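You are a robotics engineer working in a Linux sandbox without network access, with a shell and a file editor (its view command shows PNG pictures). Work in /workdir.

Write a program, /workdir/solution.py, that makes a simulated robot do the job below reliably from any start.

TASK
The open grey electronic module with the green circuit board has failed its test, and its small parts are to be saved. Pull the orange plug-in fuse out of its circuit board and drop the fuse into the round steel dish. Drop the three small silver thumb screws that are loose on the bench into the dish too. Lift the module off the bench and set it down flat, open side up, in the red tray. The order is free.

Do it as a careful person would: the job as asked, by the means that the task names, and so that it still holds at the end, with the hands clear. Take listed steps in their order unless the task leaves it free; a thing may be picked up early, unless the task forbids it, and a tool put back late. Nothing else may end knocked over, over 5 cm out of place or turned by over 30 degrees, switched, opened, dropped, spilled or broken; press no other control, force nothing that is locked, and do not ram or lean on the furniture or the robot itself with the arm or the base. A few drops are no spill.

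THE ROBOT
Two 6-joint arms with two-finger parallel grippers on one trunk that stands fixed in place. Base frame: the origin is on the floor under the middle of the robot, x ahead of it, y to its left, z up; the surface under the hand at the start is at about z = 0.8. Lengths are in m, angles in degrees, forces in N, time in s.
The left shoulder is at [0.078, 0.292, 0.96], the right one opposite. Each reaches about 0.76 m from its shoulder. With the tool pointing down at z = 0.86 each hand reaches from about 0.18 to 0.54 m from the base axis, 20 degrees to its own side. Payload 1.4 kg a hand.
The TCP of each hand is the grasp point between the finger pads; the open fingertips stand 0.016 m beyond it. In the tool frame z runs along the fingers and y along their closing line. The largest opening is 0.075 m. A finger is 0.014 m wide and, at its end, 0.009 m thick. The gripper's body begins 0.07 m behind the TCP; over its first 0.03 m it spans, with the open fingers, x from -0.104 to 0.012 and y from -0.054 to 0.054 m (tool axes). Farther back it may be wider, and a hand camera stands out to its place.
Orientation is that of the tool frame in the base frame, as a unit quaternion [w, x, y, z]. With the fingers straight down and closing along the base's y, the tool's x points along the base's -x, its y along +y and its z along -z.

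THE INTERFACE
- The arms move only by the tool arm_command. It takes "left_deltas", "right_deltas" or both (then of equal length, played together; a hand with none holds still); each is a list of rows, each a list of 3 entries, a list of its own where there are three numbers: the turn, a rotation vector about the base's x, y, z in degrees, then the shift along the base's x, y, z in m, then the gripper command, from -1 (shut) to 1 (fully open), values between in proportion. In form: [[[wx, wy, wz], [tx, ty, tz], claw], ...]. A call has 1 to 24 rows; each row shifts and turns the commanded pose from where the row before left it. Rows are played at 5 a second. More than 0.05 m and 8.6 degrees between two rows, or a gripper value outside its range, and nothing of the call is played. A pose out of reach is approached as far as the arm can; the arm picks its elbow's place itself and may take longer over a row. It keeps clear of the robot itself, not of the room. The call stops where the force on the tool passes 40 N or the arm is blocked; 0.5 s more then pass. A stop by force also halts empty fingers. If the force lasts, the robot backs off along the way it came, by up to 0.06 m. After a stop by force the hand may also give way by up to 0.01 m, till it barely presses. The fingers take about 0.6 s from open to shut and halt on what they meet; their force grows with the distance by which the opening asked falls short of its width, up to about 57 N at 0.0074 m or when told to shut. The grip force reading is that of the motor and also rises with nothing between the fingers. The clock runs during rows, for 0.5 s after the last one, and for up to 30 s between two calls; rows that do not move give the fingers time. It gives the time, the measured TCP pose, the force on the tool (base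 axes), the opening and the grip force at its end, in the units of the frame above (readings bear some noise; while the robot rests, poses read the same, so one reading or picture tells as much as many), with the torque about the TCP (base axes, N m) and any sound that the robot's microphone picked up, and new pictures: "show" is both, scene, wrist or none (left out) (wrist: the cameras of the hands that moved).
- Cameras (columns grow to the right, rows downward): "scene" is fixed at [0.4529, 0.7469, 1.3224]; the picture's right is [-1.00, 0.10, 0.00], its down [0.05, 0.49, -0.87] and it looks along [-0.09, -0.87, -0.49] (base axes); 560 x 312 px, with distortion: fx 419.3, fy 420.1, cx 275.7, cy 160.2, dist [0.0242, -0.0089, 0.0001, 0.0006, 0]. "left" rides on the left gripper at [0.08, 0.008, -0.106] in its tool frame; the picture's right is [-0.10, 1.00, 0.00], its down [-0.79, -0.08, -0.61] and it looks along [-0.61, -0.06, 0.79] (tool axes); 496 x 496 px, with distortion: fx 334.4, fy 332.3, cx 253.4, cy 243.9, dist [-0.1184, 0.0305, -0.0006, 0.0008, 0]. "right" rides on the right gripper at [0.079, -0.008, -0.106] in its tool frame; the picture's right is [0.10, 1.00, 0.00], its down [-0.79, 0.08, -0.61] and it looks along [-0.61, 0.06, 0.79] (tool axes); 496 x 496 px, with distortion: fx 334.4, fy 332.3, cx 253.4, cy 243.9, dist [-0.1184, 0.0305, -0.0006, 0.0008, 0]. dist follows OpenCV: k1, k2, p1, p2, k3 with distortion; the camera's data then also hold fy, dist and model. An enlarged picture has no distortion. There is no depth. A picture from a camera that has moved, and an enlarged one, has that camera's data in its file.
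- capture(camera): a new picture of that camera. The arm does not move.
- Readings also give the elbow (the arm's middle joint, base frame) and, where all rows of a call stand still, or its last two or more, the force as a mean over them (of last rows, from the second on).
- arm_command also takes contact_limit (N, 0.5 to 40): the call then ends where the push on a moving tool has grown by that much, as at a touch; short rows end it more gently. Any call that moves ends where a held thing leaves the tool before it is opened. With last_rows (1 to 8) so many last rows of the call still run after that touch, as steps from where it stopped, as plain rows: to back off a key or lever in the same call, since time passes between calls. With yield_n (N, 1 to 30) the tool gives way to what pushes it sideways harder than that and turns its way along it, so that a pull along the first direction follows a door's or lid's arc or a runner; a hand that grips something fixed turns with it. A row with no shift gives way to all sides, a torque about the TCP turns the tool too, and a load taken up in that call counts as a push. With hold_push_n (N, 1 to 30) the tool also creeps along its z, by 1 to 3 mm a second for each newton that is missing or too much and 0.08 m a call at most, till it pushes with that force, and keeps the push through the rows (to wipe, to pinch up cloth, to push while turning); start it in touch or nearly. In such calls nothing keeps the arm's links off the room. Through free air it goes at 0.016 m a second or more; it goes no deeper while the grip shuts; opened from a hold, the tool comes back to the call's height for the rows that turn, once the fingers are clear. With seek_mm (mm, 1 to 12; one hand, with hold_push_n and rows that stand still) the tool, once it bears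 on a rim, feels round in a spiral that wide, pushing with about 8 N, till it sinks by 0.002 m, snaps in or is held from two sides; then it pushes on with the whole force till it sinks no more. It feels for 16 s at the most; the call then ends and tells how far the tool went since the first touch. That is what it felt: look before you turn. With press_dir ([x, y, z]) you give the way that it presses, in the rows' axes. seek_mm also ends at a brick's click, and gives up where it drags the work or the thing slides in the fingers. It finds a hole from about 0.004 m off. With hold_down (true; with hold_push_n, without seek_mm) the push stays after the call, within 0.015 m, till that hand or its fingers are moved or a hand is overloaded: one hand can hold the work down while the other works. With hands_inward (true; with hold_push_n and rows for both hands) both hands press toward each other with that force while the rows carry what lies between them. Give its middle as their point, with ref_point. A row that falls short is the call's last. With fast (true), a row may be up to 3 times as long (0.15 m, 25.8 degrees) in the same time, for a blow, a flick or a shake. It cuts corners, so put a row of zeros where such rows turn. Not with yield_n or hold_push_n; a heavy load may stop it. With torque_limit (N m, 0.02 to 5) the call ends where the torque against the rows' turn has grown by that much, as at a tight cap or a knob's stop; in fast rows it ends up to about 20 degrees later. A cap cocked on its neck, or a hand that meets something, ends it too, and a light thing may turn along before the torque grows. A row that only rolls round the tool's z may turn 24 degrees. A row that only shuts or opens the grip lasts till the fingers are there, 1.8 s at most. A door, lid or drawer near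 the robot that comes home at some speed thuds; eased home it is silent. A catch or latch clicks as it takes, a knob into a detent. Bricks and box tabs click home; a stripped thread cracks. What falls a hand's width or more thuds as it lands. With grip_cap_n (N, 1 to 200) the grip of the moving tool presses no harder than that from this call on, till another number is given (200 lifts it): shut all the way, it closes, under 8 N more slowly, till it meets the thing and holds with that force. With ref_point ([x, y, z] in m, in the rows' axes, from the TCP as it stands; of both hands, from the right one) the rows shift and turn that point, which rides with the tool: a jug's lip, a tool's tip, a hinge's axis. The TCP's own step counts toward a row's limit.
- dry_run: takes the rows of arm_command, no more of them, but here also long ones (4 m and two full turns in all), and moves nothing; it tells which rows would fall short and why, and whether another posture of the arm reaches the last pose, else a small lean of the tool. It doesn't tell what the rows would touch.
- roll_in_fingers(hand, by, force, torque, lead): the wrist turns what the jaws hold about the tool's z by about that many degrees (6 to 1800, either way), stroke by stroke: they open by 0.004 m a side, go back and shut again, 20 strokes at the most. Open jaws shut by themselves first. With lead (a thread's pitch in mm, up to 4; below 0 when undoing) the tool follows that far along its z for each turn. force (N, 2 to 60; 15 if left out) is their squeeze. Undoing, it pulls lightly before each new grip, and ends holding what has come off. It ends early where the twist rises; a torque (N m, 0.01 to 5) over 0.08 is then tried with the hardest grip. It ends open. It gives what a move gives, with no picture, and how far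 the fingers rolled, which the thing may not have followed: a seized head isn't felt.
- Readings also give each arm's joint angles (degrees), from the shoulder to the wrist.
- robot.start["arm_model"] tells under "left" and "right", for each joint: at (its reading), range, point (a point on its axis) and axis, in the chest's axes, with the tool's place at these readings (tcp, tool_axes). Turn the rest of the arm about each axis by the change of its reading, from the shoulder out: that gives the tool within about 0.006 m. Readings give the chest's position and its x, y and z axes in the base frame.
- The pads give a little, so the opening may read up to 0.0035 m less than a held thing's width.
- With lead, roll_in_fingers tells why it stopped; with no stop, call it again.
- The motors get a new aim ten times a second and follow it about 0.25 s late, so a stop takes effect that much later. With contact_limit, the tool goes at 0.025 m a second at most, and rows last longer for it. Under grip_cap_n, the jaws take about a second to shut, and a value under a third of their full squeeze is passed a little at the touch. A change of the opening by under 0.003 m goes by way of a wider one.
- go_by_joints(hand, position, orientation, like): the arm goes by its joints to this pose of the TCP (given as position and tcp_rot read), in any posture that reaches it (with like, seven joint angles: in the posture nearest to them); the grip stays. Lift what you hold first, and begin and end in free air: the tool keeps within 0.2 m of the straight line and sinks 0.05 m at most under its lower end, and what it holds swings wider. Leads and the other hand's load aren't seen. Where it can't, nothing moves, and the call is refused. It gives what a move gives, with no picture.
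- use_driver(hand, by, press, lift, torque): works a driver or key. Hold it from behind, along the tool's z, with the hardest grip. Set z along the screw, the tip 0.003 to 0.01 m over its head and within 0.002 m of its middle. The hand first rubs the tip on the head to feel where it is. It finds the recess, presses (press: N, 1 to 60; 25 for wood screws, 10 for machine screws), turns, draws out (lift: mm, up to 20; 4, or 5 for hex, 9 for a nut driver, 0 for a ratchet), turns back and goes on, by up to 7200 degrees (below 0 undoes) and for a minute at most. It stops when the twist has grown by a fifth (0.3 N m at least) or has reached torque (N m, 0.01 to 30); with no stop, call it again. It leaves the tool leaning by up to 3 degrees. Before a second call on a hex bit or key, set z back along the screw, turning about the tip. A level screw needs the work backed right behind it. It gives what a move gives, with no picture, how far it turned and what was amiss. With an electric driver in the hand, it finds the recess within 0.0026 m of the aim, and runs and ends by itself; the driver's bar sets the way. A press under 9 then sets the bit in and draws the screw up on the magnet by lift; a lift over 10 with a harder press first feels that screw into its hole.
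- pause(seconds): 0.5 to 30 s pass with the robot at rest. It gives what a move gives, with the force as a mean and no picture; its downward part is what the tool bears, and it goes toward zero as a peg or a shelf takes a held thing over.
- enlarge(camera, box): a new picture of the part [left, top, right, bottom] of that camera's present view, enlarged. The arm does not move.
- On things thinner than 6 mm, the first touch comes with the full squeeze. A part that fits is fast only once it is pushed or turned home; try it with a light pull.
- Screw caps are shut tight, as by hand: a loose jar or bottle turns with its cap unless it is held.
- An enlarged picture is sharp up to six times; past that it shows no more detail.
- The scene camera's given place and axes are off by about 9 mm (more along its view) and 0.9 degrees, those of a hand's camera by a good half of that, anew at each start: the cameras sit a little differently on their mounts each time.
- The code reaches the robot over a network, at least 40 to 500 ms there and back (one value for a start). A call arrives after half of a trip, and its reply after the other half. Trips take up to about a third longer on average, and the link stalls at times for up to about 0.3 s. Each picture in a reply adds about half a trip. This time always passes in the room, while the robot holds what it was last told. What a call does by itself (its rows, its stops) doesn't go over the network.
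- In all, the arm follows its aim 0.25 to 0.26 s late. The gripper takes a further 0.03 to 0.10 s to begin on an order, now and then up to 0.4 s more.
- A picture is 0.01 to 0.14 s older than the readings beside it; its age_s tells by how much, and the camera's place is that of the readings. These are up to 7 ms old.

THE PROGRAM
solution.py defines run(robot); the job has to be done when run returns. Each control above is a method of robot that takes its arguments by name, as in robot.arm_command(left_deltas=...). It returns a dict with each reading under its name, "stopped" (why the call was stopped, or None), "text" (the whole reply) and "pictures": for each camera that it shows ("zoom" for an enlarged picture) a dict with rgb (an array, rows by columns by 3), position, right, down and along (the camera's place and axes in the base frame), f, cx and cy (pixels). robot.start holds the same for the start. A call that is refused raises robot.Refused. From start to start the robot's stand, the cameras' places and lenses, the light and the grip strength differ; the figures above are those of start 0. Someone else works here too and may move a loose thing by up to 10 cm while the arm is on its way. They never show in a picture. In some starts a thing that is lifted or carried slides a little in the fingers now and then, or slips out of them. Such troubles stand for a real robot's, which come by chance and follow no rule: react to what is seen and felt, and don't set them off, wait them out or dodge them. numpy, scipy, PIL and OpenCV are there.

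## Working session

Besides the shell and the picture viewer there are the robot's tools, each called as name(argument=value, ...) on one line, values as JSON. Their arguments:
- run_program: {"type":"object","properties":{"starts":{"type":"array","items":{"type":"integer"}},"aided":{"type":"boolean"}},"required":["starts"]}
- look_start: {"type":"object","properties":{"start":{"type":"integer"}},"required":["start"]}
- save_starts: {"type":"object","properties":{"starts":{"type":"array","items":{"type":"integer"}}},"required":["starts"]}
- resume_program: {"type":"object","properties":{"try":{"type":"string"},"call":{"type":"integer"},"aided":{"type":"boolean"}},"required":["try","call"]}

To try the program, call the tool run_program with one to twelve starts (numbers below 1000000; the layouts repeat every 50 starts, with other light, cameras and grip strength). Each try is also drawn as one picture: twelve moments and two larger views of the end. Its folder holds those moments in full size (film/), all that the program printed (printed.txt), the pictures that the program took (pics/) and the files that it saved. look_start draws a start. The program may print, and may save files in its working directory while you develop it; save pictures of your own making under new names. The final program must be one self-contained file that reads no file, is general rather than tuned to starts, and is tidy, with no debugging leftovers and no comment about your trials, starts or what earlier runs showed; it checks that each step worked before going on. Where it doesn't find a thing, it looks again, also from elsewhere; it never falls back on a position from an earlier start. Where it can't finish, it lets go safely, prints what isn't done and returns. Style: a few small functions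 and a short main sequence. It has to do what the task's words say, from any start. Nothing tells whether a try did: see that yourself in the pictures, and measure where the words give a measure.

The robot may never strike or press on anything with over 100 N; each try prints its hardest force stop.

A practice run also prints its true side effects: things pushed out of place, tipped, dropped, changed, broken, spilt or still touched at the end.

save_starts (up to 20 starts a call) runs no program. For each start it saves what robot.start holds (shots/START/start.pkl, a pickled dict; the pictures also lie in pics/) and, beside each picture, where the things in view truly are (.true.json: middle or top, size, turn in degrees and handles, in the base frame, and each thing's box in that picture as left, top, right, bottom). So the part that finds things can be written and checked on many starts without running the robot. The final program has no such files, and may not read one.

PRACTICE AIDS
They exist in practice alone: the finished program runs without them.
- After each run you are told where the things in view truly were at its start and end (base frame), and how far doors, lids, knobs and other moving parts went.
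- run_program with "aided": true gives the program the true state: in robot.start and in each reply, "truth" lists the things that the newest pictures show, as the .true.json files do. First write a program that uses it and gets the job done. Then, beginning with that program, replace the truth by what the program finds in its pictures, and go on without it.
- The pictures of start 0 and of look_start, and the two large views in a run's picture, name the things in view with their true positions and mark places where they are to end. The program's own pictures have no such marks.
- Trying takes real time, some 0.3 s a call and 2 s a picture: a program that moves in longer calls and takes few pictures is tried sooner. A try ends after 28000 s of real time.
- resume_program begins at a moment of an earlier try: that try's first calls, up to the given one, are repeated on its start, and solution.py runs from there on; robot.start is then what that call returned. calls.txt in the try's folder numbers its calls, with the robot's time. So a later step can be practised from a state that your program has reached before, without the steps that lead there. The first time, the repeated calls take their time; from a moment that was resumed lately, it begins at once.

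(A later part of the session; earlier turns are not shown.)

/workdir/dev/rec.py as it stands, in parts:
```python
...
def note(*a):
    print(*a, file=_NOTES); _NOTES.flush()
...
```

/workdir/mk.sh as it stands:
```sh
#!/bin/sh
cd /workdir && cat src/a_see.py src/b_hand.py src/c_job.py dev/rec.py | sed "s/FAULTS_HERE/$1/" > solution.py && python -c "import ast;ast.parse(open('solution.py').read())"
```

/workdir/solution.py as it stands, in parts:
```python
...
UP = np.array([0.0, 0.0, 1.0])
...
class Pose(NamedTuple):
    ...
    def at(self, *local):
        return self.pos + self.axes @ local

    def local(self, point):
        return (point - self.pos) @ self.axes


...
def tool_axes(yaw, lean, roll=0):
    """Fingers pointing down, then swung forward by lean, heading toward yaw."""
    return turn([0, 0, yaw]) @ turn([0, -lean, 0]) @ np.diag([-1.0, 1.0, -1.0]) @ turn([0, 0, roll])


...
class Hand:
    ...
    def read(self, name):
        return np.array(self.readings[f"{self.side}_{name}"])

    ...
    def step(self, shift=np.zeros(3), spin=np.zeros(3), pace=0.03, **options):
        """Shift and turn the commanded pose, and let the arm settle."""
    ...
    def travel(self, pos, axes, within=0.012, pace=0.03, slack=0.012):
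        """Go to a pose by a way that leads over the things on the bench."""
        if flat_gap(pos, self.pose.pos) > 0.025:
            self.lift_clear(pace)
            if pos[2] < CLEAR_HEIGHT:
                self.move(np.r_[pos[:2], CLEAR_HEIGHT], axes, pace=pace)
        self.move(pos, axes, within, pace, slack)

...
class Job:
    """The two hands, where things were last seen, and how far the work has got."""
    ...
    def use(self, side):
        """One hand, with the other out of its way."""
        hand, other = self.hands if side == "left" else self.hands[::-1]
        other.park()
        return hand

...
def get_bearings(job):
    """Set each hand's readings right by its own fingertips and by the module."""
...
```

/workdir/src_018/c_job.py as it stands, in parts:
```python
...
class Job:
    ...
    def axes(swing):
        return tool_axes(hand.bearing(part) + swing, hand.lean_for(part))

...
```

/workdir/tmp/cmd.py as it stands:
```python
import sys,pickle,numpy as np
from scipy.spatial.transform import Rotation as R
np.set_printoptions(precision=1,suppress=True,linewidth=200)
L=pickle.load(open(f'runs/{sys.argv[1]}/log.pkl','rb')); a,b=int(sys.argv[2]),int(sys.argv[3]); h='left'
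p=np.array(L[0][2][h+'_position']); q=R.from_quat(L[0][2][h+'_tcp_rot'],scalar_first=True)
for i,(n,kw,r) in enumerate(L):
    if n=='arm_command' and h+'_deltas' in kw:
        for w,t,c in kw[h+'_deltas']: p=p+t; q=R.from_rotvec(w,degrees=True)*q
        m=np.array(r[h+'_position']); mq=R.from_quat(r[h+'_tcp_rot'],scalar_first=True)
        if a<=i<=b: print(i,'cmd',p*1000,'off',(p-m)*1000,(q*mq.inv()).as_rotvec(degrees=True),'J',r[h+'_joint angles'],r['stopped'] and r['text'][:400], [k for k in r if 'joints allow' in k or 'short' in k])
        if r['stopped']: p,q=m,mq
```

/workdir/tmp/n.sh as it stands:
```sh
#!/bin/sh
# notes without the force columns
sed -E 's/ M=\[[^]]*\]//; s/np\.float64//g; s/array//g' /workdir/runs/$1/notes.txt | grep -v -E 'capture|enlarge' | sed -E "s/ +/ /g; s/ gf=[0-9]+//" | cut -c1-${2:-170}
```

run_program(starts=[150,261,372,483,594,605,716,827,938,1049,2132,3334])

```text
start 150: the program ran to its end; ended at 264 s after 193 calls; force stops 0; side effects: none; picture: runs/029_start150/film.png
truly, at the start (base frame, m): electronic module middle [0.388, 0.22, 0.83], turned -90.0 degrees; plug-in fuse middle [0.396, 0.18, 0.828], turned -90.0 degrees; steel parts dish middle [0.38, 0.01, 0.821], turned -90.0 degrees; lid thumb screw middle [0.33, -0.12, 0.813], turned -90.0 degrees; lid thumb screw middle [0.41, -0.13, 0.813], turned -90.0 degrees; lid thumb screw middle [0.49, -0.11, 0.813], turned -90.0 degrees; reject tray middle [0.63, 0.12, 0.82], turned -90.0 degrees; contact pins middle [0.61, -0.37, 0.816], slid to -0.0 (shut 0.0, open 0.002); left bench drawer middle [0.37, -0.1, 0.675], slid to 0.0 (shut 0.0, open 0.36); red nest clamp middle [0.61, -0.529, 1.022], turned to 95.0 degrees (shut -2.0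, open 95.0); bench scale tare button middle [0.772, -0.411, 0.819], slid to -0.0 (shut 0.0, open 0.002); ink pad middle [0.81, -0.165, 0.808], turned -90.0 degrees
truly, at the end (base frame, m): electronic module middle [0.623, 0.124, 0.834], turned -90.0 degrees; plug-in fuse middle [0.366, 0.015, 0.819], turned -148.0 degrees; steel parts dish middle [0.38, 0.01, 0.821], turned -90.0 degrees; lid thumb screw middle [0.373, -0.036, 0.82], turned 44.0 degrees; lid thumb screw middle [0.396, 0.005, 0.82], turned 158.0 degrees; lid thumb screw middle [0.382, 0.004, 0.82], turned -41.0 degrees; reject tray middle [0.63, 0.12, 0.82], turned -90.0 degrees; red nest clamp middle [0.61, -0.529, 1.022], turned to 95.0 degrees (shut -2.0, open 95.0)
truly, parts that move: contact pins slides from 0 (shut) to 2 (open) mm: -0 at the start, -0 to -0 on the way, -0 at the end; left bench drawer slides from 0 (shut) to 360 (open) mm: 0 at the start, 0 to 0 on the way, 0 at the end; red nest clamp turns from -2 (shut) to 95 (open) degrees: 95 at the start, 95 to 95 on the way, 95 at the end; bench scale tare button slides from 0 (shut) to 2 (open) mm: -0 at the start, -0 to -0 on the way, -0 at the end

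start 261: the program ran to its end; ended at 269 s after 171 calls; force stops 0; side effects: none; picture: runs/029_start261/film.png
truly, at the start (base frame, m): electronic module middle [0.438, 0.17, 0.83], turned -90.0 degrees; plug-in fuse middle [0.446, 0.13, 0.828], turned -90.0 degrees; steel parts dish middle [0.43, -0.04, 0.821], turned -90.0 degrees; lid thumb screw middle [0.38, -0.17, 0.813], turned -90.0 degrees; lid thumb screw middle [0.46, -0.18, 0.813], turned -90.0 degrees; lid thumb screw middle [0.54, -0.16, 0.813], turned -90.0 degrees; reject tray middle [0.68, 0.07, 0.82], turned -90.0 degrees; left bench drawer middle [0.42, -0.15, 0.675], slid to 0.0 (shut 0.0, open 0.36)
truly, at the end (base frame, m): electronic module middle [0.678, 0.078, 0.834], turned -89.0 degrees; plug-in fuse middle [0.433, -0.041, 0.819], turned -128.0 degrees; steel parts dish middle [0.43, -0.04, 0.821], turned -90.0 degrees; lid thumb screw middle [0.402, -0.08, 0.82], turned 123.0 degrees; lid thumb screw middle [0.403, -0.068, 0.819], turned -34.0 degrees; lid thumb screw middle [0.477, -0.047, 0.82], turned -96.0 degrees; reject tray middle [0.68, 0.07, 0.82], turned -90.0 degrees; left bench drawer middle [0.42, -0.15, 0.675], slid to 0.0 (shut 0.0, open 0.36)
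truly, parts that move: left bench drawer slides from 0 (shut) to 360 (open) mm: 0 at the start, 0 to 0 on the way, 0 at the end; contact pins slides from 0 (shut) to 2 (open) mm: -0 at the start, -0 to -0 on the way, -0 at the end; bench scale tare button slides from 0 (shut) to 2 (open) mm: -0 at the start, -0 to -0 on the way, -0 at the end

start 372: the program ran to its end; ended at 280 s after 168 calls; force stops 0; side effects: none; picture: runs/029_start372/film.png
truly, at the start (base frame, m): electronic module middle [0.388, 0.17, 0.83], turned -90.0 degrees; plug-in fuse middle [0.396, 0.13, 0.828], turned -90.0 degrees; steel parts dish middle [0.38, -0.04, 0.821], turned -90.0 degrees; lid thumb screw middle [0.33, -0.17, 0.813], turned -90.0 degrees; lid thumb screw middle [0.41, -0.18, 0.813], turned -90.0 degrees; lid thumb screw middle [0.49, -0.16, 0.813], turned -90.0 degrees; reject tray middle [0.63, 0.07, 0.82], turned -90.0 degrees; left bench drawer middle [0.37, -0.15, 0.675], slid to 0.0 (shut 0.0, open 0.36)
truly, at the end (base frame, m): electronic module middle [0.617, 0.073, 0.834], turned -90.0 degrees; plug-in fuse middle [0.383, -0.029, 0.819], turned 174.0 degrees; steel parts dish middle [0.38, -0.04, 0.821], turned -90.0 degrees; lid thumb screw middle [0.361, -0.067, 0.82], turned 136.0 degrees; lid thumb screw middle [0.392, -0.045, 0.82], turned -52.0 degrees; lid thumb screw middle [0.378, -0.048, 0.825], turned -97.0 degrees; reject tray middle [0.63, 0.07, 0.82], turned -90.0 degrees; red nest clamp middle [0.61, -0.579, 1.022], turned to 95.0 degrees (shut -2.0, open 95.0)
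truly, parts that move: left bench drawer slides from 0 (shut) to 360 (open) mm: 0 at the start, 0 to 0 on the way, 0 at the end; red nest clamp turns from -2 (shut) to 95 (open) degrees: 95 at the start, 95 to 95 on the way, 95 at the end

start 483: the program ran to its end; ended at 265 s after 179 calls; force stops 0; side effects: none; picture: runs/029_start483/film.png
truly, at the start (base frame, m): electronic module middle [0.388, 0.17, 0.83], turned -90.0 degrees; plug-in fuse middle [0.396, 0.13, 0.828], turned -90.0 degrees; steel parts dish middle [0.38, -0.04, 0.821], turned -90.0 degrees; lid thumb screw middle [0.41, -0.18, 0.813], turned -90.0 degrees; lid thumb screw middle [0.49, -0.16, 0.813], turned -90.0 degrees; reject tray middle [0.63, 0.07, 0.82], turned -90.0 degrees; red nest clamp middle [0.61, -0.579, 1.022], turned to 95.0 degrees (shut -2.0, open 95.0); bench scale tare button middle [0.772, -0.461, 0.819], slid to -0.0 (shut 0.0, open 0.002); ink pad middle [0.81, -0.215, 0.808], turned -90.0 degrees; record card middle [0.53, -0.71, 0.8], turned -87.0 degrees
truly, at the end (base frame, m): electronic module middle [0.62, 0.075, 0.834], turned -89.0 degrees; plug-in fuse middle [0.378, -0.038, 0.819], turned -135.0 degrees; steel parts dish middle [0.38, -0.04, 0.821], turned -90.0 degrees; lid thumb screw middle [0.401, -0.061, 0.82], turned -127.0 degrees; lid thumb screw middle [0.38, -0.058, 0.82], turned 135.0 degrees; lid thumb screw middle [0.338, -0.033, 0.82], turned 77.0 degrees; reject tray middle [0.63, 0.07, 0.82], turned -90.0 degrees; red nest clamp middle [0.61, -0.579, 1.022], turned to 95.0 degrees (shut -2.0, open 95.0)
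truly, parts that move: red nest clamp turns from -2 (shut) to 95 (open) degrees: 95 at the start, 95 to 95 on the way, 95 at the end; bench scale tare button slides from 0 (shut) to 2 (open) mm: -0 at the start, -0 to -0 on the way, -0 at the end; left bench drawer slides from 0 (shut) to 360 (open) mm: 0 at the start, 0 to 0 on the way, 0 at the end; contact pins slides from 0 (shut) to 2 (open) mm: -0 at the start, -0 to -0 on the way, -0 at the end

start 594: the program ran to its end; ended at 290 s after 173 calls; force stops 0; side effects: none; picture: runs/029_start594/film.png
truly, at the start (base frame, m): electronic module middle [0.388, 0.17, 0.83], turned -90.0 degrees; plug-in fuse middle [0.396, 0.13, 0.828], turned -90.0 degrees; steel parts dish middle [0.38, -0.04, 0.821], turned -90.0 degrees; lid thumb screw middle [0.33, -0.17, 0.813], turned -90.0 degrees; lid thumb screw middle [0.41, -0.18, 0.813], turned -90.0 degrees; lid thumb screw middle [0.49, -0.16, 0.813], turned -90.0 degrees; reject tray middle [0.63, 0.07, 0.82], turned -90.0 degrees; left bench drawer middle [0.37, -0.15, 0.675], slid to 0.0 (shut 0.0, open 0.36)
truly, at the end (base frame, m): electronic module middle [0.622, 0.077, 0.834], turned -89.0 degrees; plug-in fuse middle [0.379, -0.043, 0.819], turned -139.0 degrees; steel parts dish middle [0.38, -0.04, 0.821], turned -90.0 degrees; lid thumb screw middle [0.359, -0.086, 0.82], turned -31.0 degrees; lid thumb screw middle [0.349, -0.075, 0.82], turned -44.0 degrees; lid thumb screw middle [0.391, -0.037, 0.83], turned -38.0 degrees; reject tray middle [0.63, 0.07, 0.82], turned -90.0 degrees; red nest clamp middle [0.61, -0.579, 1.022], turned to 95.0 degrees (shut -2.0, open 95.0)
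truly, parts that move: left bench drawer slides from 0 (shut) to 360 (open) mm: 0 at the start, 0 to 0 on the way, 0 at the end; red nest clamp turns from -2 (shut) to 95 (open) degrees: 95 at the start, 95 to 95 on the way, 95 at the end; contact pins slides from 0 (shut) to 2 (open) mm: -0 at the start, -0 to -0 on the way, -0 at the end

start 605: the program ran to its end; ended at 238 s after 177 calls; force stops 0; side effects: none; picture: runs/029_start605/film.png
truly, at the start (base frame, m): electronic module middle [0.438, 0.17, 0.83], turned -90.0 degrees; plug-in fuse middle [0.446, 0.13, 0.828], turned -90.0 degrees; steel parts dish middle [0.43, -0.04, 0.821], turned -90.0 degrees; lid thumb screw middle [0.38, -0.17, 0.813], turned -90.0 degrees; lid thumb screw middle [0.46, -0.18, 0.813], turned -90.0 degrees; lid thumb screw middle [0.54, -0.16, 0.813], turned -90.0 degrees; reject tray middle [0.68, 0.07, 0.82], turned -90.0 degrees; red nest clamp middle [0.66, -0.579, 1.022], turned to 95.0 degrees (shut -2.0, open 95.0)
truly, at the end (base frame, m): electronic module middle [0.673, 0.073, 0.834], turned -89.0 degrees; plug-in fuse middle [0.419, -0.019, 0.819], turned -160.0 degrees; steel parts dish middle [0.43, -0.04, 0.821], turned -90.0 degrees; lid thumb screw middle [0.429, -0.035, 0.82], turned -55.0 degrees; lid thumb screw middle [0.444, -0.079, 0.82], turned -72.0 degrees; lid thumb screw middle [0.475, -0.049, 0.82], turned 85.0 degrees; reject tray middle [0.68, 0.07, 0.82], turned -90.0 degrees; left bench drawer middle [0.42, -0.15, 0.675], slid to 0.0 (shut 0.0, open 0.36)
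truly, parts that move: red nest clamp turns from -2 (shut) to 95 (open) degrees: 95 at the start, 95 to 95 on the way, 95 at the end; left bench drawer slides from 0 (shut) to 360 (open) mm: 0 at the start, 0 to 0 on the way, 0 at the end; bench scale tare button slides from 0 (shut) to 2 (open) mm: -0 at the start, -0 to -0 on the way, -0 at the end; contact pins slides from 0 (shut) to 2 (open) mm: -0 at the start, -0 to -0 on the way, -0 at the end

start 716: the program ran to its end; ended at 240 s after 165 calls; force stops 0; side effects: none; picture: runs/029_start716/film.png
truly, at the start (base frame, m): electronic module middle [0.388, 0.17, 0.83], turned -90.0 degrees; plug-in fuse middle [0.396, 0.13, 0.828], turned -90.0 degrees; steel parts dish middle [0.38, -0.04, 0.821], turned -90.0 degrees; lid thumb screw middle [0.33, -0.17, 0.813], turned -90.0 degrees; lid thumb screw middle [0.41, -0.18, 0.813], turned -90.0 degrees; lid thumb screw middle [0.49, -0.16, 0.813], turned -90.0 degrees; reject tray middle [0.63, 0.07, 0.82], turned -90.0 degrees; left bench drawer middle [0.37, -0.15, 0.675], slid to 0.0 (shut 0.0, open 0.36)
truly, at the end (base frame, m): electronic module middle [0.628, 0.074, 0.834], turned -89.0 degrees; plug-in fuse middle [0.365, -0.066, 0.819], turned -139.0 degrees; steel parts dish middle [0.38, -0.04, 0.821], turned -90.0 degrees; lid thumb screw middle [0.382, -0.048, 0.82], turned -77.0 degrees; lid thumb screw middle [0.365, -0.007, 0.82], turned -9.0 degrees; lid thumb screw middle [0.375, -0.008, 0.82], turned 12.0 degrees; reject tray middle [0.63, 0.07, 0.82], turned -90.0 degrees; red nest clamp middle [0.61, -0.579, 1.022], turned to 95.0 degrees (shut -2.0, open 95.0)
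truly, parts that move: left bench drawer slides from 0 (shut) to 360 (open) mm: 0 at the start, 0 to 0 on the way, 0 at the end; red nest clamp turns from -2 (shut) to 95 (open) degrees: 95 at the start, 95 to 95 on the way, 95 at the end; contact pins slides from 0 (shut) to 2 (open) mm: -0 at the start, -0 to -0 on the way, -0 at the end; bench scale tare button slides from 0 (shut) to 2 (open) mm: -0 at the start, -0 to -0 on the way, -0 at the end

start 827: the program ran to its end; ended at 253 s after 178 calls; force stops 0; side effects: none; picture: runs/029_start827/film.png
truly, at the start (base frame, m): electronic module middle [0.488, 0.17, 0.83], turned -90.0 degrees; plug-in fuse middle [0.496, 0.13, 0.828], turned -90.0 degrees; steel parts dish middle [0.48, -0.04, 0.821], turned -90.0 degrees; lid thumb screw middle [0.43, -0.17, 0.813], turned -90.0 degrees; lid thumb screw middle [0.51, -0.18, 0.813], turned -90.0 degrees; lid thumb screw middle [0.59, -0.16, 0.813], turned -90.0 degrees; reject tray middle [0.73, 0.07, 0.82], turned -90.0 degrees
truly, at the end (base frame, m): electronic module middle [0.721, 0.078, 0.834], turned -90.0 degrees; plug-in fuse middle [0.471, -0.038, 0.819], turned -170.0 degrees; steel parts dish middle [0.48, -0.04, 0.821], turned -90.0 degrees; lid thumb screw middle [0.507, -0.061, 0.82], turned 135.0 degrees; lid thumb screw middle [0.488, -0.061, 0.827], turned 111.0 degrees; lid thumb screw middle [0.484, -0.038, 0.825], turned -42.0 degrees; reject tray middle [0.73, 0.07, 0.82], turned -90.0 degrees; left bench drawer middle [0.47, -0.15, 0.675], slid to 0.0 (shut 0.0, open 0.36)
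truly, parts that move: left bench drawer slides from 0 (shut) to 360 (open) mm: 0 at the start, 0 to 0 on the way, 0 at the end; contact pins slides from 0 (shut) to 2 (open) mm: -0 at the start, -0 to -0 on the way, -0 at the end; bench scale tare button slides from 0 (shut) to 2 (open) mm: -0 at the start, -0 to -0 on the way, -0 at the end

start 938: the program ran to its end; ended at 238 s after 168 calls; force stops 0; side effects: none; picture: runs/029_start938/film.png
truly, at the start (base frame, m): electronic module middle [0.438, 0.17, 0.83], turned -90.0 degrees; plug-in fuse middle [0.446, 0.13, 0.828], turned -90.0 degrees; steel parts dish middle [0.43, -0.04, 0.821], turned -90.0 degrees; lid thumb screw middle [0.38, -0.17, 0.813], turned -90.0 degrees; lid thumb screw middle [0.46, -0.18, 0.813], turned -90.0 degrees; lid thumb screw middle [0.54, -0.16, 0.813], turned -90.0 degrees; reject tray middle [0.68, 0.07, 0.82], turned -90.0 degrees; left bench drawer middle [0.42, -0.15, 0.675], slid to 0.0 (shut 0.0, open 0.36)
truly, at the end (base frame, m): electronic module middle [0.667, 0.075, 0.834], turned -89.0 degrees; plug-in fuse middle [0.422, -0.034, 0.819], turned -138.0 degrees; steel parts dish middle [0.43, -0.04, 0.821], turned -90.0 degrees; lid thumb screw middle [0.467, -0.073, 0.82], turned -83.0 degrees; lid thumb screw middle [0.439, -0.044, 0.82], turned 167.0 degrees; lid thumb screw middle [0.397, -0.069, 0.82], turned -89.0 degrees; reject tray middle [0.68, 0.07, 0.82], turned -90.0 degrees; left bench drawer middle [0.42, -0.15, 0.675], slid to 0.0 (shut 0.0, open 0.36)
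truly, parts that move: left bench drawer slides from 0 (shut) to 360 (open) mm: 0 at the start, 0 to 0 on the way, 0 at the end; contact pins slides from 0 (shut) to 2 (open) mm: -0 at the start, -0 to -0 on the way, -0 at the end; bench scale tare button slides from 0 (shut) to 2 (open) mm: -0 at the start, -0 to -0 on the way, -0 at the end

start 1049: the program ran to its end; ended at 242 s after 178 calls; force stops 0; side effects: none; picture: runs/029_start1049/film.png
truly, at the start (base frame, m): electronic module middle [0.438, 0.17, 0.83], turned -90.0 degrees; plug-in fuse middle [0.446, 0.13, 0.828], turned -90.0 degrees; steel parts dish middle [0.43, -0.04, 0.821], turned -90.0 degrees; lid thumb screw middle [0.38, -0.17, 0.813], turned -90.0 degrees; lid thumb screw middle [0.46, -0.18, 0.813], turned -90.0 degrees; lid thumb screw middle [0.54, -0.16, 0.813], turned -90.0 degrees; reject tray middle [0.68, 0.07, 0.82], turned -90.0 degrees; left bench drawer middle [0.42, -0.15, 0.675], slid to 0.0 (shut 0.0, open 0.36); red nest clamp middle [0.66, -0.579, 1.022], turned to 95.0 degrees (shut -2.0, open 95.0)
truly, at the end (base frame, m): electronic module middle [0.676, 0.078, 0.834], turned -89.0 degrees; plug-in fuse middle [0.438, -0.053, 0.819], turned -131.0 degrees; steel parts dish middle [0.43, -0.04, 0.821], turned -90.0 degrees; lid thumb screw middle [0.435, -0.019, 0.82], turned 90.0 degrees; lid thumb screw middle [0.438, -0.037, 0.83], turned -49.0 degrees; lid thumb screw middle [0.426, 0.007, 0.82], turned -147.0 degrees; reject tray middle [0.68, 0.07, 0.82], turned -90.0 degrees; left bench drawer middle [0.42, -0.15, 0.675], slid to 0.0 (shut 0.0, open 0.36); red nest clamp middle [0.66, -0.579, 1.022], turned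 to 95.0 degrees (shut -2.0, open 95.0)
truly, parts that move: left bench drawer slides from 0 (shut) to 360 (open) mm: 0 at the start, 0 to 0 on the way, 0 at the end; red nest clamp turns from -2 (shut) to 95 (open) degrees: 95 at the start, 95 to 95 on the way, 95 at the end; contact pins slides from 0 (shut) to 2 (open) mm: -0 at the start, -0 to -0 on the way, -0 at the end; bench scale tare button slides from 0 (shut) to 2 (open) mm: -0 at the start, -0 to -0 on the way, -0 at the end

start 2132: the program ran to its end; ended at 194 s after 120 calls; force stops 27, the hardest at 40 N; side effects: none; picture: runs/029_start2132/film.png
truly, at the start (base frame, m): electronic module middle [0.488, 0.17, 0.83], turned -90.0 degrees; plug-in fuse middle [0.496, 0.13, 0.828], turned -90.0 degrees; steel parts dish middle [0.48, -0.04, 0.821], turned -90.0 degrees; lid thumb screw middle [0.43, -0.17, 0.813], turned -90.0 degrees; lid thumb screw middle [0.51, -0.18, 0.813], turned -90.0 degrees; lid thumb screw middle [0.59, -0.16, 0.813], turned -90.0 degrees; reject tray middle [0.73, 0.07, 0.82], turned -90.0 degrees; left bench drawer middle [0.47, -0.15, 0.675], slid to 0.0 (shut 0.0, open 0.36)
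truly, at the end (base frame, m): electronic module middle [0.692, 0.091, 0.834], turned -87.0 degrees; plug-in fuse middle [0.484, -0.048, 0.819], turned -131.0 degrees; steel parts dish middle [0.48, -0.04, 0.821], turned -90.0 degrees; lid thumb screw middle [0.43, -0.17, 0.813], turned -90.0 degrees; lid thumb screw middle [0.51, -0.18, 0.813], turned -90.0 degrees; lid thumb screw middle [0.59, -0.16, 0.813], turned -90.0 degrees; reject tray middle [0.726, 0.072, 0.82], turned -89.0 degrees; left bench drawer middle [0.47, -0.15, 0.675], slid to 0.0 (shut 0.0, open 0.36); module lid middle [0.99, 0.12, 0.81], turned -90.0 degrees
truly, parts that move: left bench drawer slides from 0 (shut) to 360 (open) mm: 0 at the start, 0 to 0 on the way, 0 at the end
left arm stopped in row 2 (left hand): the force on the tool passed its limit at 40 N (the readings are from after the stop); the commanded pose is now the measured one
Not done: setting the module down in the tray
Setback: the left arm stopped in row 2 (left hand): the force on the tool passed its limit at 40 N (the readings are from after the stop); the commanded pose is now the measured one
While letting go: the left arm stopped in row 2 (left hand): the force on the tool passed its limit at 40 N (the readings are from after the stop); the commanded pose is now the measured one
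Setback: the left arm stopped in row 2 (left hand): the force on the tool passed its limit at 40 N (the readings are from after the stop); the commanded pose is now the measured one
While letting go: the left arm stopped in row 2 (left hand): the force on the tool passed its limit at 40 N (the readings are from after the stop); the commanded pose is now the measured one
Setback: the left arm stopped in row 2 (left hand): the force on the tool passed its limit at 40 N (the readings are from after the stop); the commanded pose is now the measured one
While letting go: the left arm stopped in row 3 (left hand): the force on the tool passed its limit at 40 N (the readings are from after the stop); the commanded pose is now the measured one
Setback: the left arm stopped in row 2 (left hand): the force on the tool passed its limit at 40 N (the readings are from after the stop); the commanded pose is now the measured one
While letting go: the left arm stopped in row 2 (left hand): the force on the tool passed its limit at 40 N (the readings are from after the stop); the commanded pose is now the measured one
Setback: the left arm stopped in row 2 (left hand): the force on the tool passed its limit at 40 N (the readings are from after the stop); the commanded pose is now the measured one
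While letting go: the left arm stopped in row 2 (left hand): the force on the tool passed its limit at 40 N (the readings are from after the stop); the commanded pose is now the measured one
Setback: the left arm stopped in row 2 (left hand): the force on the tool passed its limit at 40 N (the readings are from after the stop); the commanded pose is now the measured one
While letting go: the left arm stopped in row 3 (left hand): the force on the tool passed its limit at 40 N (the readings are from after the stop); the commanded pose is now the measured one
Not done: dropping all loose parts in the dish

start 3334: the program ran to its end; ended at 248 s after 176 calls; force stops 0; side effects: none; picture: runs/029_start3334/film.png
truly, at the start (base frame, m): electronic module middle [0.438, 0.17, 0.83], turned -90.0 degrees; plug-in fuse middle [0.446, 0.13, 0.828], turned -90.0 degrees; steel parts dish middle [0.43, -0.04, 0.821], turned -90.0 degrees; lid thumb screw middle [0.38, -0.17, 0.813], turned -90.0 degrees; lid thumb screw middle [0.46, -0.18, 0.813], turned -90.0 degrees; lid thumb screw middle [0.54, -0.16, 0.813], turned -90.0 degrees; reject tray middle [0.68, 0.07, 0.82], turned -90.0 degrees; contact pins middle [0.66, -0.42, 0.816], slid to -0.0 (shut 0.0, open 0.002)
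truly, at the end (base frame, m): electronic module middle [0.676, 0.079, 0.834], turned -90.0 degrees; plug-in fuse middle [0.426, -0.045, 0.819], turned -135.0 degrees; steel parts dish middle [0.43, -0.04, 0.821], turned -90.0 degrees; lid thumb screw middle [0.435, -0.03, 0.825], turned -52.0 degrees; lid thumb screw middle [0.447, -0.053, 0.821], turned -113.0 degrees; lid thumb screw middle [0.441, -0.022, 0.82], turned -141.0 degrees; reject tray middle [0.68, 0.07, 0.82], turned -90.0 degrees; left bench drawer middle [0.42, -0.15, 0.675], slid to 0.0 (shut 0.0, open 0.36); contact pins middle [0.66, -0.42, 0.816], slid to -0.0 (shut 0.0, open 0.002)
truly, parts that move: contact pins slides from 0 (shut) to 2 (open) mm: -0 at the start, -0 to -0 on the way, -0 at the end; left bench drawer slides from 0 (shut) to 360 (open) mm: 0 at the start, 0 to 0 on the way, 0 at the end; bench scale tare button slides from 0 (shut) to 2 (open) mm: -0 at the start, -0 to -0 on the way, -0 at the end
```

```bash
cd /workdir; head -12 runs/029_start2132/printed.txt | cut -c1-150; sed -n '78,100p' runs/029_start2132/calls.txt | tr '\n' ';'; ls runs/029_start2132/pics | grep png | tail -8; ./mk.sh
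```

```text
Setback: the left arm stopped in row 2 (left hand): the force on the tool passed its limit at 40 N (the readings are from after the stop); the command
While letting go: the left arm stopped in row 4 (left hand): the force on the tool passed its limit at 40 N (the readings are from after the stop); th
While letting go: the left arm stopped in row 2 (left hand): the force on the tool passed its limit at 40 N (the readings are from after the stop); th
Setback: the left arm stopped in row 3 (left hand): the force on the tool passed its limit at 40 N (the readings are from after the stop); the command
While letting go: the left arm stopped in row 2 (left hand): the force on the tool passed its limit at 40 N (the readings are from after the stop); th
Setback: the left arm stopped in row 3 (left hand): the force on the tool passed its limit at 40 N (the readings are from after the stop); the command
While letting go: the left arm stopped in row 2 (left hand): the force on the tool passed its limit at 40 N (the readings are from after the stop); th
Setback: the left arm stopped in row 2 (left hand): the force on the tool passed its limit at 40 N (the readings are from after the stop); the command
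While letting go: the left arm stopped in row 2 (left hand): the force on the tool passed its limit at 40 N (the readings are from after the stop); th
Setback: the left arm stopped in row 3 (left hand): the force on the tool passed its limit at 40 N (the readings are from after the stop); the command
While letting go: the left arm stopped in row 3 (left hand): the force on the tool passed its limit at 40 N (the readings are from after the stop); th
Setback: the left arm stopped in row 3 (left hand): the force on the tool passed its limit at 40 N (the readings are from after the stop); the command
78 126.3 s arm_command;79 129.3 s arm_command;80 129.5 s capture;81 132.0 s arm_command;82 134.0 s arm_command;83 135.4 s arm_command;84 136.9 s arm_command;85 139.1 s arm_command;86 141.4 s arm_command;87 143.0 s arm_command;88 149.1 s arm_command;89 149.3 s capture;90 149.8 s enlarge;91 152.8 s arm_command;92 154.2 s arm_command;93 155.8 s arm_command;94 156.9 s arm_command;95 160.6 s arm_command;96 161.9 s arm_command;97 163.0 s arm_command;98 164.3 s arm_command;99 165.3 s arm_command;100 166.6 s arm_command;084_left.png
089_left.png
090_zoom.png
094_right.png
096_right.png
100_left.png
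111_right.png
112_zoom.png
```

View /workdir/runs/029_start2132/film.png

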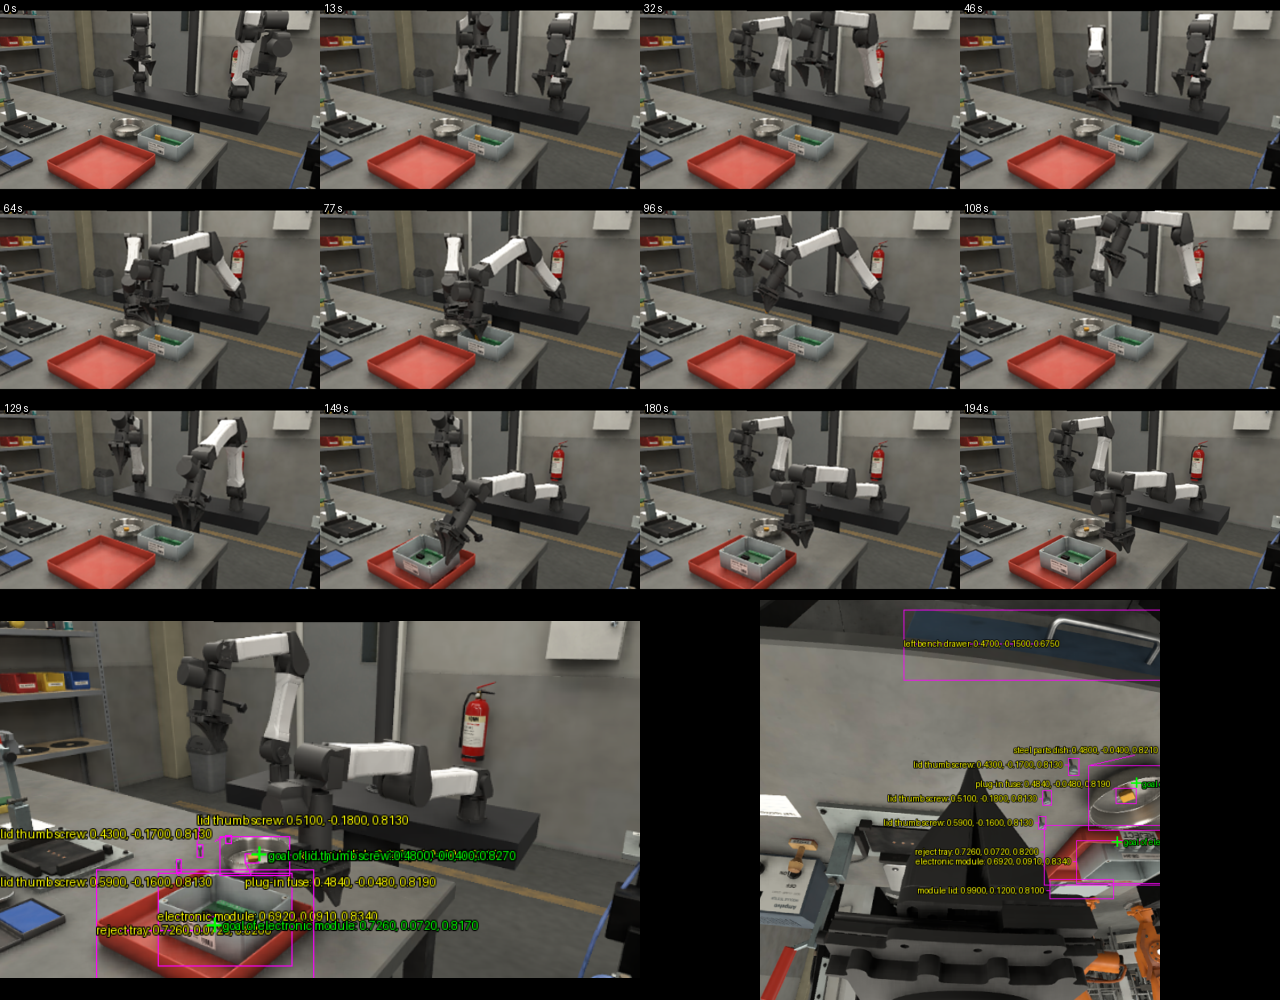

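run_program(starts=[2132], aided=true)

```text
start 2132: the program ran to its end; ended at 244 s after 146 calls; force stops 26, the hardest at 40 N; side effects: none; picture: runs/030_start2132/film.png
truly, at the start (base frame, m): electronic module middle [0.488, 0.17, 0.83], turned -90.0 degrees; plug-in fuse middle [0.496, 0.13, 0.828], turned -90.0 degrees; steel parts dish middle [0.48, -0.04, 0.821], turned -90.0 degrees; lid thumb screw middle [0.43, -0.17, 0.813], turned -90.0 degrees; lid thumb screw middle [0.51, -0.18, 0.813], turned -90.0 degrees; lid thumb screw middle [0.59, -0.16, 0.813], turned -90.0 degrees; reject tray middle [0.73, 0.07, 0.82], turned -90.0 degrees; left bench drawer middle [0.47, -0.15, 0.675], slid to 0.0 (shut 0.0, open 0.36)
truly, at the end (base frame, m): electronic module middle [0.726, 0.074, 0.834], turned -91.0 degrees; plug-in fuse middle [0.459, -0.022, 0.819], turned -122.0 degrees; steel parts dish middle [0.48, -0.04, 0.821], turned -90.0 degrees; lid thumb screw middle [0.43, -0.17, 0.813], turned -90.0 degrees; lid thumb screw middle [0.51, -0.18, 0.813], turned -90.0 degrees; lid thumb screw middle [0.59, -0.16, 0.813], turned -90.0 degrees; reject tray middle [0.73, 0.07, 0.82], turned -90.0 degrees; left bench drawer middle [0.47, -0.15, 0.675], slid to 0.0 (shut 0.0, open 0.36); module lid middle [0.99, 0.12, 0.81], turned -90.0 degrees
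truly, parts that move: left bench drawer slides from 0 (shut) to 360 (open) mm: 0 at the start, 0 to 0 on the way, 0 at the end
left arm stopped in row 3 (left hand): the force on the tool passed its limit at 40 N (the readings are from after the stop); the commanded pose is now the measured one
Not done: setting the module down in the tray
Setback: the left arm stopped in row 2 (left hand): the force on the tool passed its limit at 40 N (the readings are from after the stop); the commanded pose is now the measured one
While letting go: the left arm stopped in row 3 (left hand): the force on the tool passed its limit at 40 N (the readings are from after the stop); the commanded pose is now the measured one
Setback: the left arm stopped in row 2 (left hand): the force on the tool passed its limit at 40 N (the readings are from after the stop); the commanded pose is now the measured one
While letting go: the left arm stopped in row 2 (left hand): the force on the tool passed its limit at 40 N (the readings are from after the stop); the commanded pose is now the measured one
Setback: the left arm stopped in row 3 (left hand): the force on the tool passed its limit at 40 N (the readings are from after the stop); the commanded pose is now the measured one
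While letting go: the left arm stopped in row 2 (left hand): the force on the tool passed its limit at 40 N (the readings are from after the stop); the commanded pose is now the measured one
Setback: the left arm stopped in row 2 (left hand): the force on the tool passed its limit at 40 N (the readings are from after the stop); the commanded pose is now the measured one
While letting go: the left arm stopped in row 2 (left hand): the force on the tool passed its limit at 40 N (the readings are from after the stop); the commanded pose is now the measured one
Setback: the left arm stopped in row 2 (left hand): the force on the tool passed its limit at 40 N (the readings are from after the stop); the commanded pose is now the measured one
While letting go: the left arm stopped in row 2 (left hand): the force on the tool passed its limit at 40 N (the readings are from after the stop); the commanded pose is now the measured one
Setback: the left arm stopped in row 2 (left hand): the force on the tool passed its limit at 40 N (the readings are from after the stop); the commanded pose is now the measured one
While letting go: the left arm stopped in row 3 (left hand): the force on the tool passed its limit at 40 N (the readings are from after the stop); the commanded pose is now the measured one
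Not done: dropping all loose parts in the dish
```

```bash
cd /workdir; sh tmp/n.sh 030_start2132 215 | sed -n '/== stow_module/,/== save_loose/p' | sed -E 's/the force on the tool passed.*/FORCE/' | grep -v -E 'track|search|SETB' | sed -n '10,48p'; python tmp/cmd.py 030_start2132 86 122 | grep cmd | cut -c1-135
```

```text
 #77 t=127 L d=[-8.0, 1.0, -34.0] p=[488.4, 253.5, 863.1] rv=[-0.2, -57.8, 0.4] F=[0.4, 0.4, 2.5] op=31.8 
 #78 t=128 L d=[-0.0, 1.0, -7.0] p=[486.5, 253.9, 855.0] rv=[-0.1, -57.1, 0.2] F=[-0.5, 0.0, 1.7] op=31.8 
 #79 t=130 L d=[0.0, 0.0, 0.0] p=[486.5, 254.1, 854.8] rv=[-0.1, -57.0, 0.7] F=[-1.6, 0.4, 2.1] op=3.6 
 #80 t=132 L d=[18.0, -6.0, 27.0] p=[487.4, 253.4, 856.2] rv=[-0.6, -57.2, 1.0] F=[-2.4, 0.5, -1.0] op=3.6 
 #81 t=134 L d=[-0.0, -0.0, 68.0] p=[482.7, 256.5, 904.2] rv=[0.6, -54.8, 0.4] F=[-0.1, 0.5, -7.7] op=3.6 
 #82 t=136 L d=[5.0, -3.0, 20.0] p=[489.8, 254.7, 921.9] rv=[-0.1, -56.7, 0.8] F=[-0.1, 0.2, -7.3] op=3.6 
 steered [([0.49, 0.17, 0.892], -90.0, 1)]
 #83 t=142 L d=[244.0, -101.0, 5.0] p=[748.8, 154.0, 955.0] rv=[-2.4, -62.2, 0.0] F=[-8.3, 3.0, -0.3] op=3.6 {'stopped in row 24 (left hand)': 'the arm was blocked; the commanded pose is now the measured one', 'stop
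 steered [([0.716, 0.078, 0.845], -92.0, 7)]
 #86 t=148 L d=[-0.0, -1.0, -77.0] p=[741.4, 155.6, 866.1] rv=[-1.4, -55.0, -0.2] F=[8.4, -0.8, -3.5] op=3.6 {'stopped in row 7 (left hand)': 'FORCE
 #87 t=149 L d=[0.0, 0.0, 55.0] p=[737.5, 155.5, 874.3] rv=[-1.5, -54.7, -0.1] F=[-4.0, 1.5, -3.3] op=3.6 {'left hand out of reach, approached as far as the arm can': 'row 3 (row 3: the arm is stretched; short by 0.
 #88 t=151 L d=[0.0, 0.0, 0.0] p=[735.3, 156.6, 870.0] rv=[-1.4, -54.1, -0.1] F=[13.7, -2.4, -1.0] op=31.5 
 #89 t=152 L d=[0.0, 0.0, 51.0] p=[732.1, 157.9, 911.6] rv=[-1.4, -54.6, -0.1] F=[-27.6, 5.8, -3.7] op=31.5 {'left hand out of reach, approached as far as the arm can': 'row 2 (row 2: the arm is stretched; short by 
 #90 t=157 L d=[-457.0, 185.0, 94.0] p=[278.9, 343.4, 1009.9] rv=[0.0, -19.2, 0.6] F=[3.1, 0.0, 2.3] op=31.5 
 #91 t=161 R d=[-220.0, -290.0, -78.0] p=[273.3, -344.0, 1001.2] rv=[3.1, -17.7, -1.5] F=[1.9, 0.2, 1.2] op=0.0 
 #92 t=164 L d=[138.0, -182.0, 37.0] p=[409.6, 163.0, 1045.2] rv=[0.1, -23.2, -0.1] F=[-2.6, 1.7, -3.5] op=31.5 
 #95 t=168 L d=[-39.0, -6.0, -8.0] p=[374.7, 157.0, 1034.9] rv=[-0.3, -19.9, 0.7] F=[3.8, -1.8, 1.7] op=31.5 
 #98 t=173 L d=[-27.0, -141.0, 10.0] p=[343.4, 17.6, 1045.7] rv=[-2.2, -23.7, -0.2] F=[-3.1, 3.6, -3.2] op=31.5 
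 #101 t=178 L d=[-39.0, 225.0, -15.0] p=[307.1, 238.9, 1029.7] rv=[-0.9, -16.3, 0.6] F=[2.8, -1.2, 1.6] op=31.5 
 #104 t=183 L d=[161.0, -100.0, 26.0] p=[466.3, 138.8, 1059.4] rv=[-1.7, -29.2, -0.2] F=[-5.2, 2.7, -3.7] op=31.5 
 #106 t=186 L d=[50.0, -75.0, 21.0] p=[517.8, 64.7, 1091.0] rv=[-2.1, -40.5, 0.9] F=[-6.0, 4.5, -2.9] op=31.5 
 #108 t=187 L d=[66.0, -22.0, -4.0] p=[522.2, 62.4, 1084.6] rv=[-1.9, -40.2, 0.9] F=[-1.0, 1.9, 0.6] op=31.5 {'left hand out of reach, approached as far as the arm can': "row 1 (row 1: the arm can't take that pose f
 #109 t=188 L d=[62.0, -20.0, 2.0] p=[522.5, 62.7, 1081.4] rv=[-1.5, -39.8, 0.8] F=[0.8, 0.0, -0.4] op=31.5 {'left hand out of reach, approached as far as the arm can': "row 1 (row 1: the arm can't take that pose fr
 #111 t=190 L d=[-32.0, 4.0, -9.0] p=[488.1, 71.3, 1062.0] rv=[0.5, -32.2, -0.3] F=[8.7, -5.4, 6.3] op=31.5 
 #113 t=192 L d=[25.0, -8.0, 17.0] p=[512.1, 60.6, 1069.4] rv=[-1.6, -36.8, -0.3] F=[-0.5, 0.8, -2.8] op=31.5 
 module left [0.7512 0.0723 0.8723] [-0.6755 -0.2637 -0.8277] [([0.727, 0.074, 0.834], -92.0, 0)]
 #116 t=197 L d=[-235.0, 279.0, -67.0] p=[279.3, 342.5, 1017.8] rv=[-1.4, -20.2, 0.6] F=[1.9, -0.1, 2.4] op=31.5 
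 #117 t=201 R d=[232.0, 281.0, 81.0] p=[504.2, -64.5, 1082.7] rv=[13.6, -39.7, 25.0] F=[2.6, 0.6, 1.1] op=0.0 
 #119 t=203 L d=[0.0, 0.0, 0.0] p=[279.1, 342.5, 1017.7] rv=[-1.5, -20.2, 0.6] F=[2.2, -0.4, 0.7] op=31.5 
 #120 t=208 L d=[458.0, -178.0, -84.0] p=[738.5, 163.1, 957.9] rv=[-1.7, -59.6, 0.8] F=[-8.9, 2.7, 0.7] op=31.5 
 #121 t=209 L d=[-6.0, -3.0, -17.0] p=[729.1, 162.4, 900.2] rv=[-0.2, -53.5, -0.4] F=[0.8, 0.2, -3.0] op=31.5 
 #122 t=210 L d=[4.0, -2.0, 40.0] p=[720.7, 163.4, 906.1] rv=[0.1, -51.7, -0.6] F=[3.2, -0.3, -2.4] op=31.5 {'stopped in row 4 (left hand)': 'FORCE
 #123 t=212 L d=[0.0, 0.0, 15.0] p=[712.4, 165.0, 903.9] rv=[0.6, -49.4, -0.9] F=[-0.6, 0.0, -0.7] op=31.5 {'stopped in row 2 (left hand)': 'FORCE
 #124 t=215 R d=[-234.0, -278.0, -82.0] p=[274.2, -344.2, 1001.2] rv=[3.3, -17.8, -1.8] F=[1.1, 0.2, 0.8] op=0.0 
 #125 t=216 L d=[0.0, 0.0, 25.0] p=[706.7, 166.8, 897.3] rv=[0.9, -47.6, -1.1] F=[12.4, -2.5, 0.8] op=31.5 {'left hand out of reach, approached as far as the arm can': 'row 1 (row 1: the arm is stretched; short by 0
 #126 t=218 L d=[0.0, 0.0, 23.0] p=[701.3, 168.7, 886.0] rv=[1.5, -45.8, -0.9] F=[-2.0, 0.2, -2.9] op=31.5 {'left hand out of reach, approached as far as the arm can': 'row 1 (row 1: the arm is stretched; short by 0
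 #127 t=219 L d=[0.0, 0.0, 34.0] p=[700.6, 168.2, 894.8] rv=[1.4, -46.0, -0.9] F=[4.7, -0.9, -0.9] op=31.5 {'left hand out of reach, approached as far as the arm can': 'row 2 (row 2: the arm is stretched; short by 0
 #128 t=221 L d=[0.0, 0.0, 25.0] p=[693.0, 170.9, 894.2] rv=[1.6, -44.3, -1.2] F=[-14.4, 2.9, -6.3] op=31.5 {'left hand out of reach, approached as far as the arm can': 'row 1 (row 1: the arm is stretched; short by 
 #129 t=222 L d=[0.0, 0.0, 25.0] p=[677.8, 174.2, 891.0] rv=[2.5, -40.2, -1.6] F=[-2.5, 1.1, -1.1] op=31.5 {'left hand out of reach, approached as far as the arm can': 'row 1 (row 1: the arm is stretched; short by 0
86 cmd [748.7 153.3 877.8] off [ 7.3 -2.3 11.7] [-0.1 -2.  -0.9] J [13.8, 74.9, 0.0, 26.3, 24.3, 100.0, 8.4] t: 147.6
87 cmd [741.4 155.6 921.1] off [ 3.9  0.1 46.8] [ 0.2 -0.4 -0. ] J [13.9, 73.3, 0.0, 27.3, 25.4, 99.9, 8.7] t: 149.3
88 cmd [737.5 155.5 874.3] off [ 2.2 -1.1  4.3] [-0.1 -0.6 -0. ] J [13.8, 72.3, 0.0, 29.9, 24.3, 99.9, 8.6] None ["left joints allow a 
89 cmd [737.5 155.5 925.3] off [ 5.4 -2.4 13.7] [-0.1 -0.1 -0.1] J [13.8, 71.2, 0.0, 22.9, 31.8, 99.9, 8.6] None ["left joints allow a 
90 cmd [ 280.4  340.8 1019.8] off [ 1.5 -2.6  9.9] [-0.4  0.9 -0.2] J [-12.0, -18.2, 0.0, 112.7, 66.7, 86.1, -10.8] None ["left joints 
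92 cmd [ 418.3  159.3 1056.7] off [ 8.7 -3.7 11.5] [ 0.2 -0.   0.5] J [23.0, 13.7, 0.0, 74.4, 70.4, 99.0, 21.3] None ["left joints allo
95 cmd [ 379.4  153.2 1049.1] off [ 4.7 -3.8 14.2] [-0.4 -0.1 -0. ] J [25.3, 9.2, 0.0, 81.8, 70.8, 98.1, 24.7] None ["left joints allow
98 cmd [ 352.4   12.5 1059. ] off [ 9.  -5.1 13.3] [0.5 0.  0.5] J [47.0, 21.1, 0.0, 64.3, 76.5, 105.5, 44.3] None ["left joints allow 
101 cmd [ 313.5  237.5 1043.9] off [ 6.4 -1.4 14.2] [-0.6 -0.1 -0.1] J [13.5, -8.2, 0.0, 100.2, 72.0, 92.9, 13.7] None ["left joints al
104 cmd [ 474.3  137.3 1070.1] off [ 8.  -1.5 10.7] [0.3 0.1 0.5] J [23.2, 23.6, 0.0, 59.5, 69.2, 99.5, 20.7] None ["left joints allow 
106 cmd [ 524.8   62.6 1090.9] off [ 7.  -2.1 -0.1] [1.5 1.8 0.1] J [30.9, 44.3, 0.0, 21.1, 77.6, 108.1, 25.8] None ["left joints allow
108 cmd [ 590.7   40.4 1087. ] off [ 68.5 -22.    2.4] [ 2.3  1.  -0.6] J [30.9, 46.9, 0.0, 17.7, 78.8, 108.1, 25.8] None ["left joints
109 cmd [ 652.3   20.4 1089.4] off [129.8 -42.3   8. ] [ 2.8 -0.3 -1.2] J [30.9, 48.1, 0.0, 16.1, 79.8, 108.1, 25.8] None ["left joints
111 cmd [ 620.6   23.9 1080. ] off [132.5 -47.4  18. ] [ 0.8 -2.4 -1.7] J [31.4, 39.9, 0.0, 33.0, 78.9, 106.4, 26.8] None ["left joints
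113 cmd [ 645.5   15.6 1096.6] off [133.4 -45.   27.2] [ 1.1 -3.5 -1.1] J [31.2, 43.5, 0.0, 26.8, 76.3, 106.7, 25.8] None ["left joints
116 cmd [ 410.4  294.5 1030. ] off [131.1 -48.   12.2] [ 0.9 -1.4 -1.7] J [-13.0, -18.5, 0.0, 111.2, 67.8, 84.2, -11.4] None ["left joi
119 cmd [ 410.4  294.5 1030. ] off [131.3 -48.   12.3] [ 1.  -1.4 -1.7] J [-13.0, -18.5, 0.0, 111.2, 67.9, 84.2, -11.4] None ["left joi
120 cmd [868.4 116.3 946.3] off [129.9 -46.8 -11.6] [ 3.1  1.1 -0.6] J [13.4, 67.4, 0.0, 23.4, 30.2, 100.5, 8.3] None ["left joints all
121 cmd [862.3 113.5 929.3] off [133.2 -48.9  29.1] [ 2.  -2.7 -1.1] J [13.7, 70.4, 0.0, 26.5, 30.4, 100.7, 8.0] None ["left joints all
122 cmd [866.6 111.  969.1] off [145.9 -52.4  63. ] [ 0.4 -8.2 -1.4] J [13.8, 69.3, 0.0, 26.0, 33.8, 100.7, 8.1] t: 210.4
```

```bash
cd /workdir; ./mk.sh; cat >> solution.py <<'E'
def _run(robot):
    job = Job(robot); get_bearings(job); hand = job.use('right')
    for lean in (78, 68):
        hand.travel(np.array([0.58, -0.29, 0.90]), tool_axes(0, lean), within=0.004)
        for k in range(22):
            hand.step(-UP * 0.005, pace=0.005)
            p = hand.pose; cam = p.at(*(hand.first_pose.local(hand.first_view.pos) + hand.mount))
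            note('E', lean, k, (p.pos * 1000).round(1), round(90 - np.degrees(np.arcsin(-p.axes[2, 2])), 1), (cam * 1000).round(1), hand.read('wrist_force'))
            if hand.read('wrist_force')[2] > 11 or p.pos[2] < 0.82: break
        hand.step(UP * 0.08)
E
```

```text
(no output)
```

run_program(starts=[2132], aided=true)

```text
start 2132: the program ran to its end; ended at 73 s after 50 calls; force stops 0; side effects: none; picture: runs/031_start2132/film.png
truly, at the start (base frame, m): electronic module middle [0.488, 0.17, 0.83], turned -90.0 degrees; plug-in fuse middle [0.496, 0.13, 0.828], turned -90.0 degrees; steel parts dish middle [0.48, -0.04, 0.821], turned -90.0 degrees; lid thumb screw middle [0.43, -0.17, 0.813], turned -90.0 degrees; lid thumb screw middle [0.51, -0.18, 0.813], turned -90.0 degrees; lid thumb screw middle [0.59, -0.16, 0.813], turned -90.0 degrees; reject tray middle [0.73, 0.07, 0.82], turned -90.0 degrees; left bench drawer middle [0.47, -0.15, 0.675], slid to 0.0 (shut 0.0, open 0.36)
truly, at the end (base frame, m): electronic module middle [0.488, 0.17, 0.83], turned -90.0 degrees; plug-in fuse middle [0.496, 0.13, 0.828], turned -90.0 degrees; steel parts dish middle [0.48, -0.04, 0.821], turned -90.0 degrees; lid thumb screw middle [0.43, -0.17, 0.813], turned -90.0 degrees; lid thumb screw middle [0.51, -0.18, 0.813], turned -90.0 degrees; lid thumb screw middle [0.59, -0.16, 0.813], turned -90.0 degrees; reject tray middle [0.73, 0.07, 0.82], turned -90.0 degrees; contact pins middle [0.71, -0.42, 0.816], slid to -0.0 (shut 0.0, open 0.002); ink pad middle [0.91, -0.215, 0.808], turned -90.0 degrees; red nest clamp middle [0.71, -0.579, 1.022], turned to 95.0 degrees (shut -2.0, open 95.0); bench scale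 middle [0.96, -0.4, 0.809], turned -90.0 degrees; record card middle [0.63, -0.71, 0.8], turned -87.0 degrees
truly, parts that move: left bench drawer slides from 0 (shut) to 360 (open) mm: 0 at the start, 0 to 0 on the way, 0 at the end; red nest clamp turns from -2 (shut) to 95 (open) degrees: 95 at the start, 95 to 95 on the way, 95 at the end; contact pins slides from 0 (shut) to 2 (open) mm: -0 at the start, -0 to -0 on the way, -0 at the end
```

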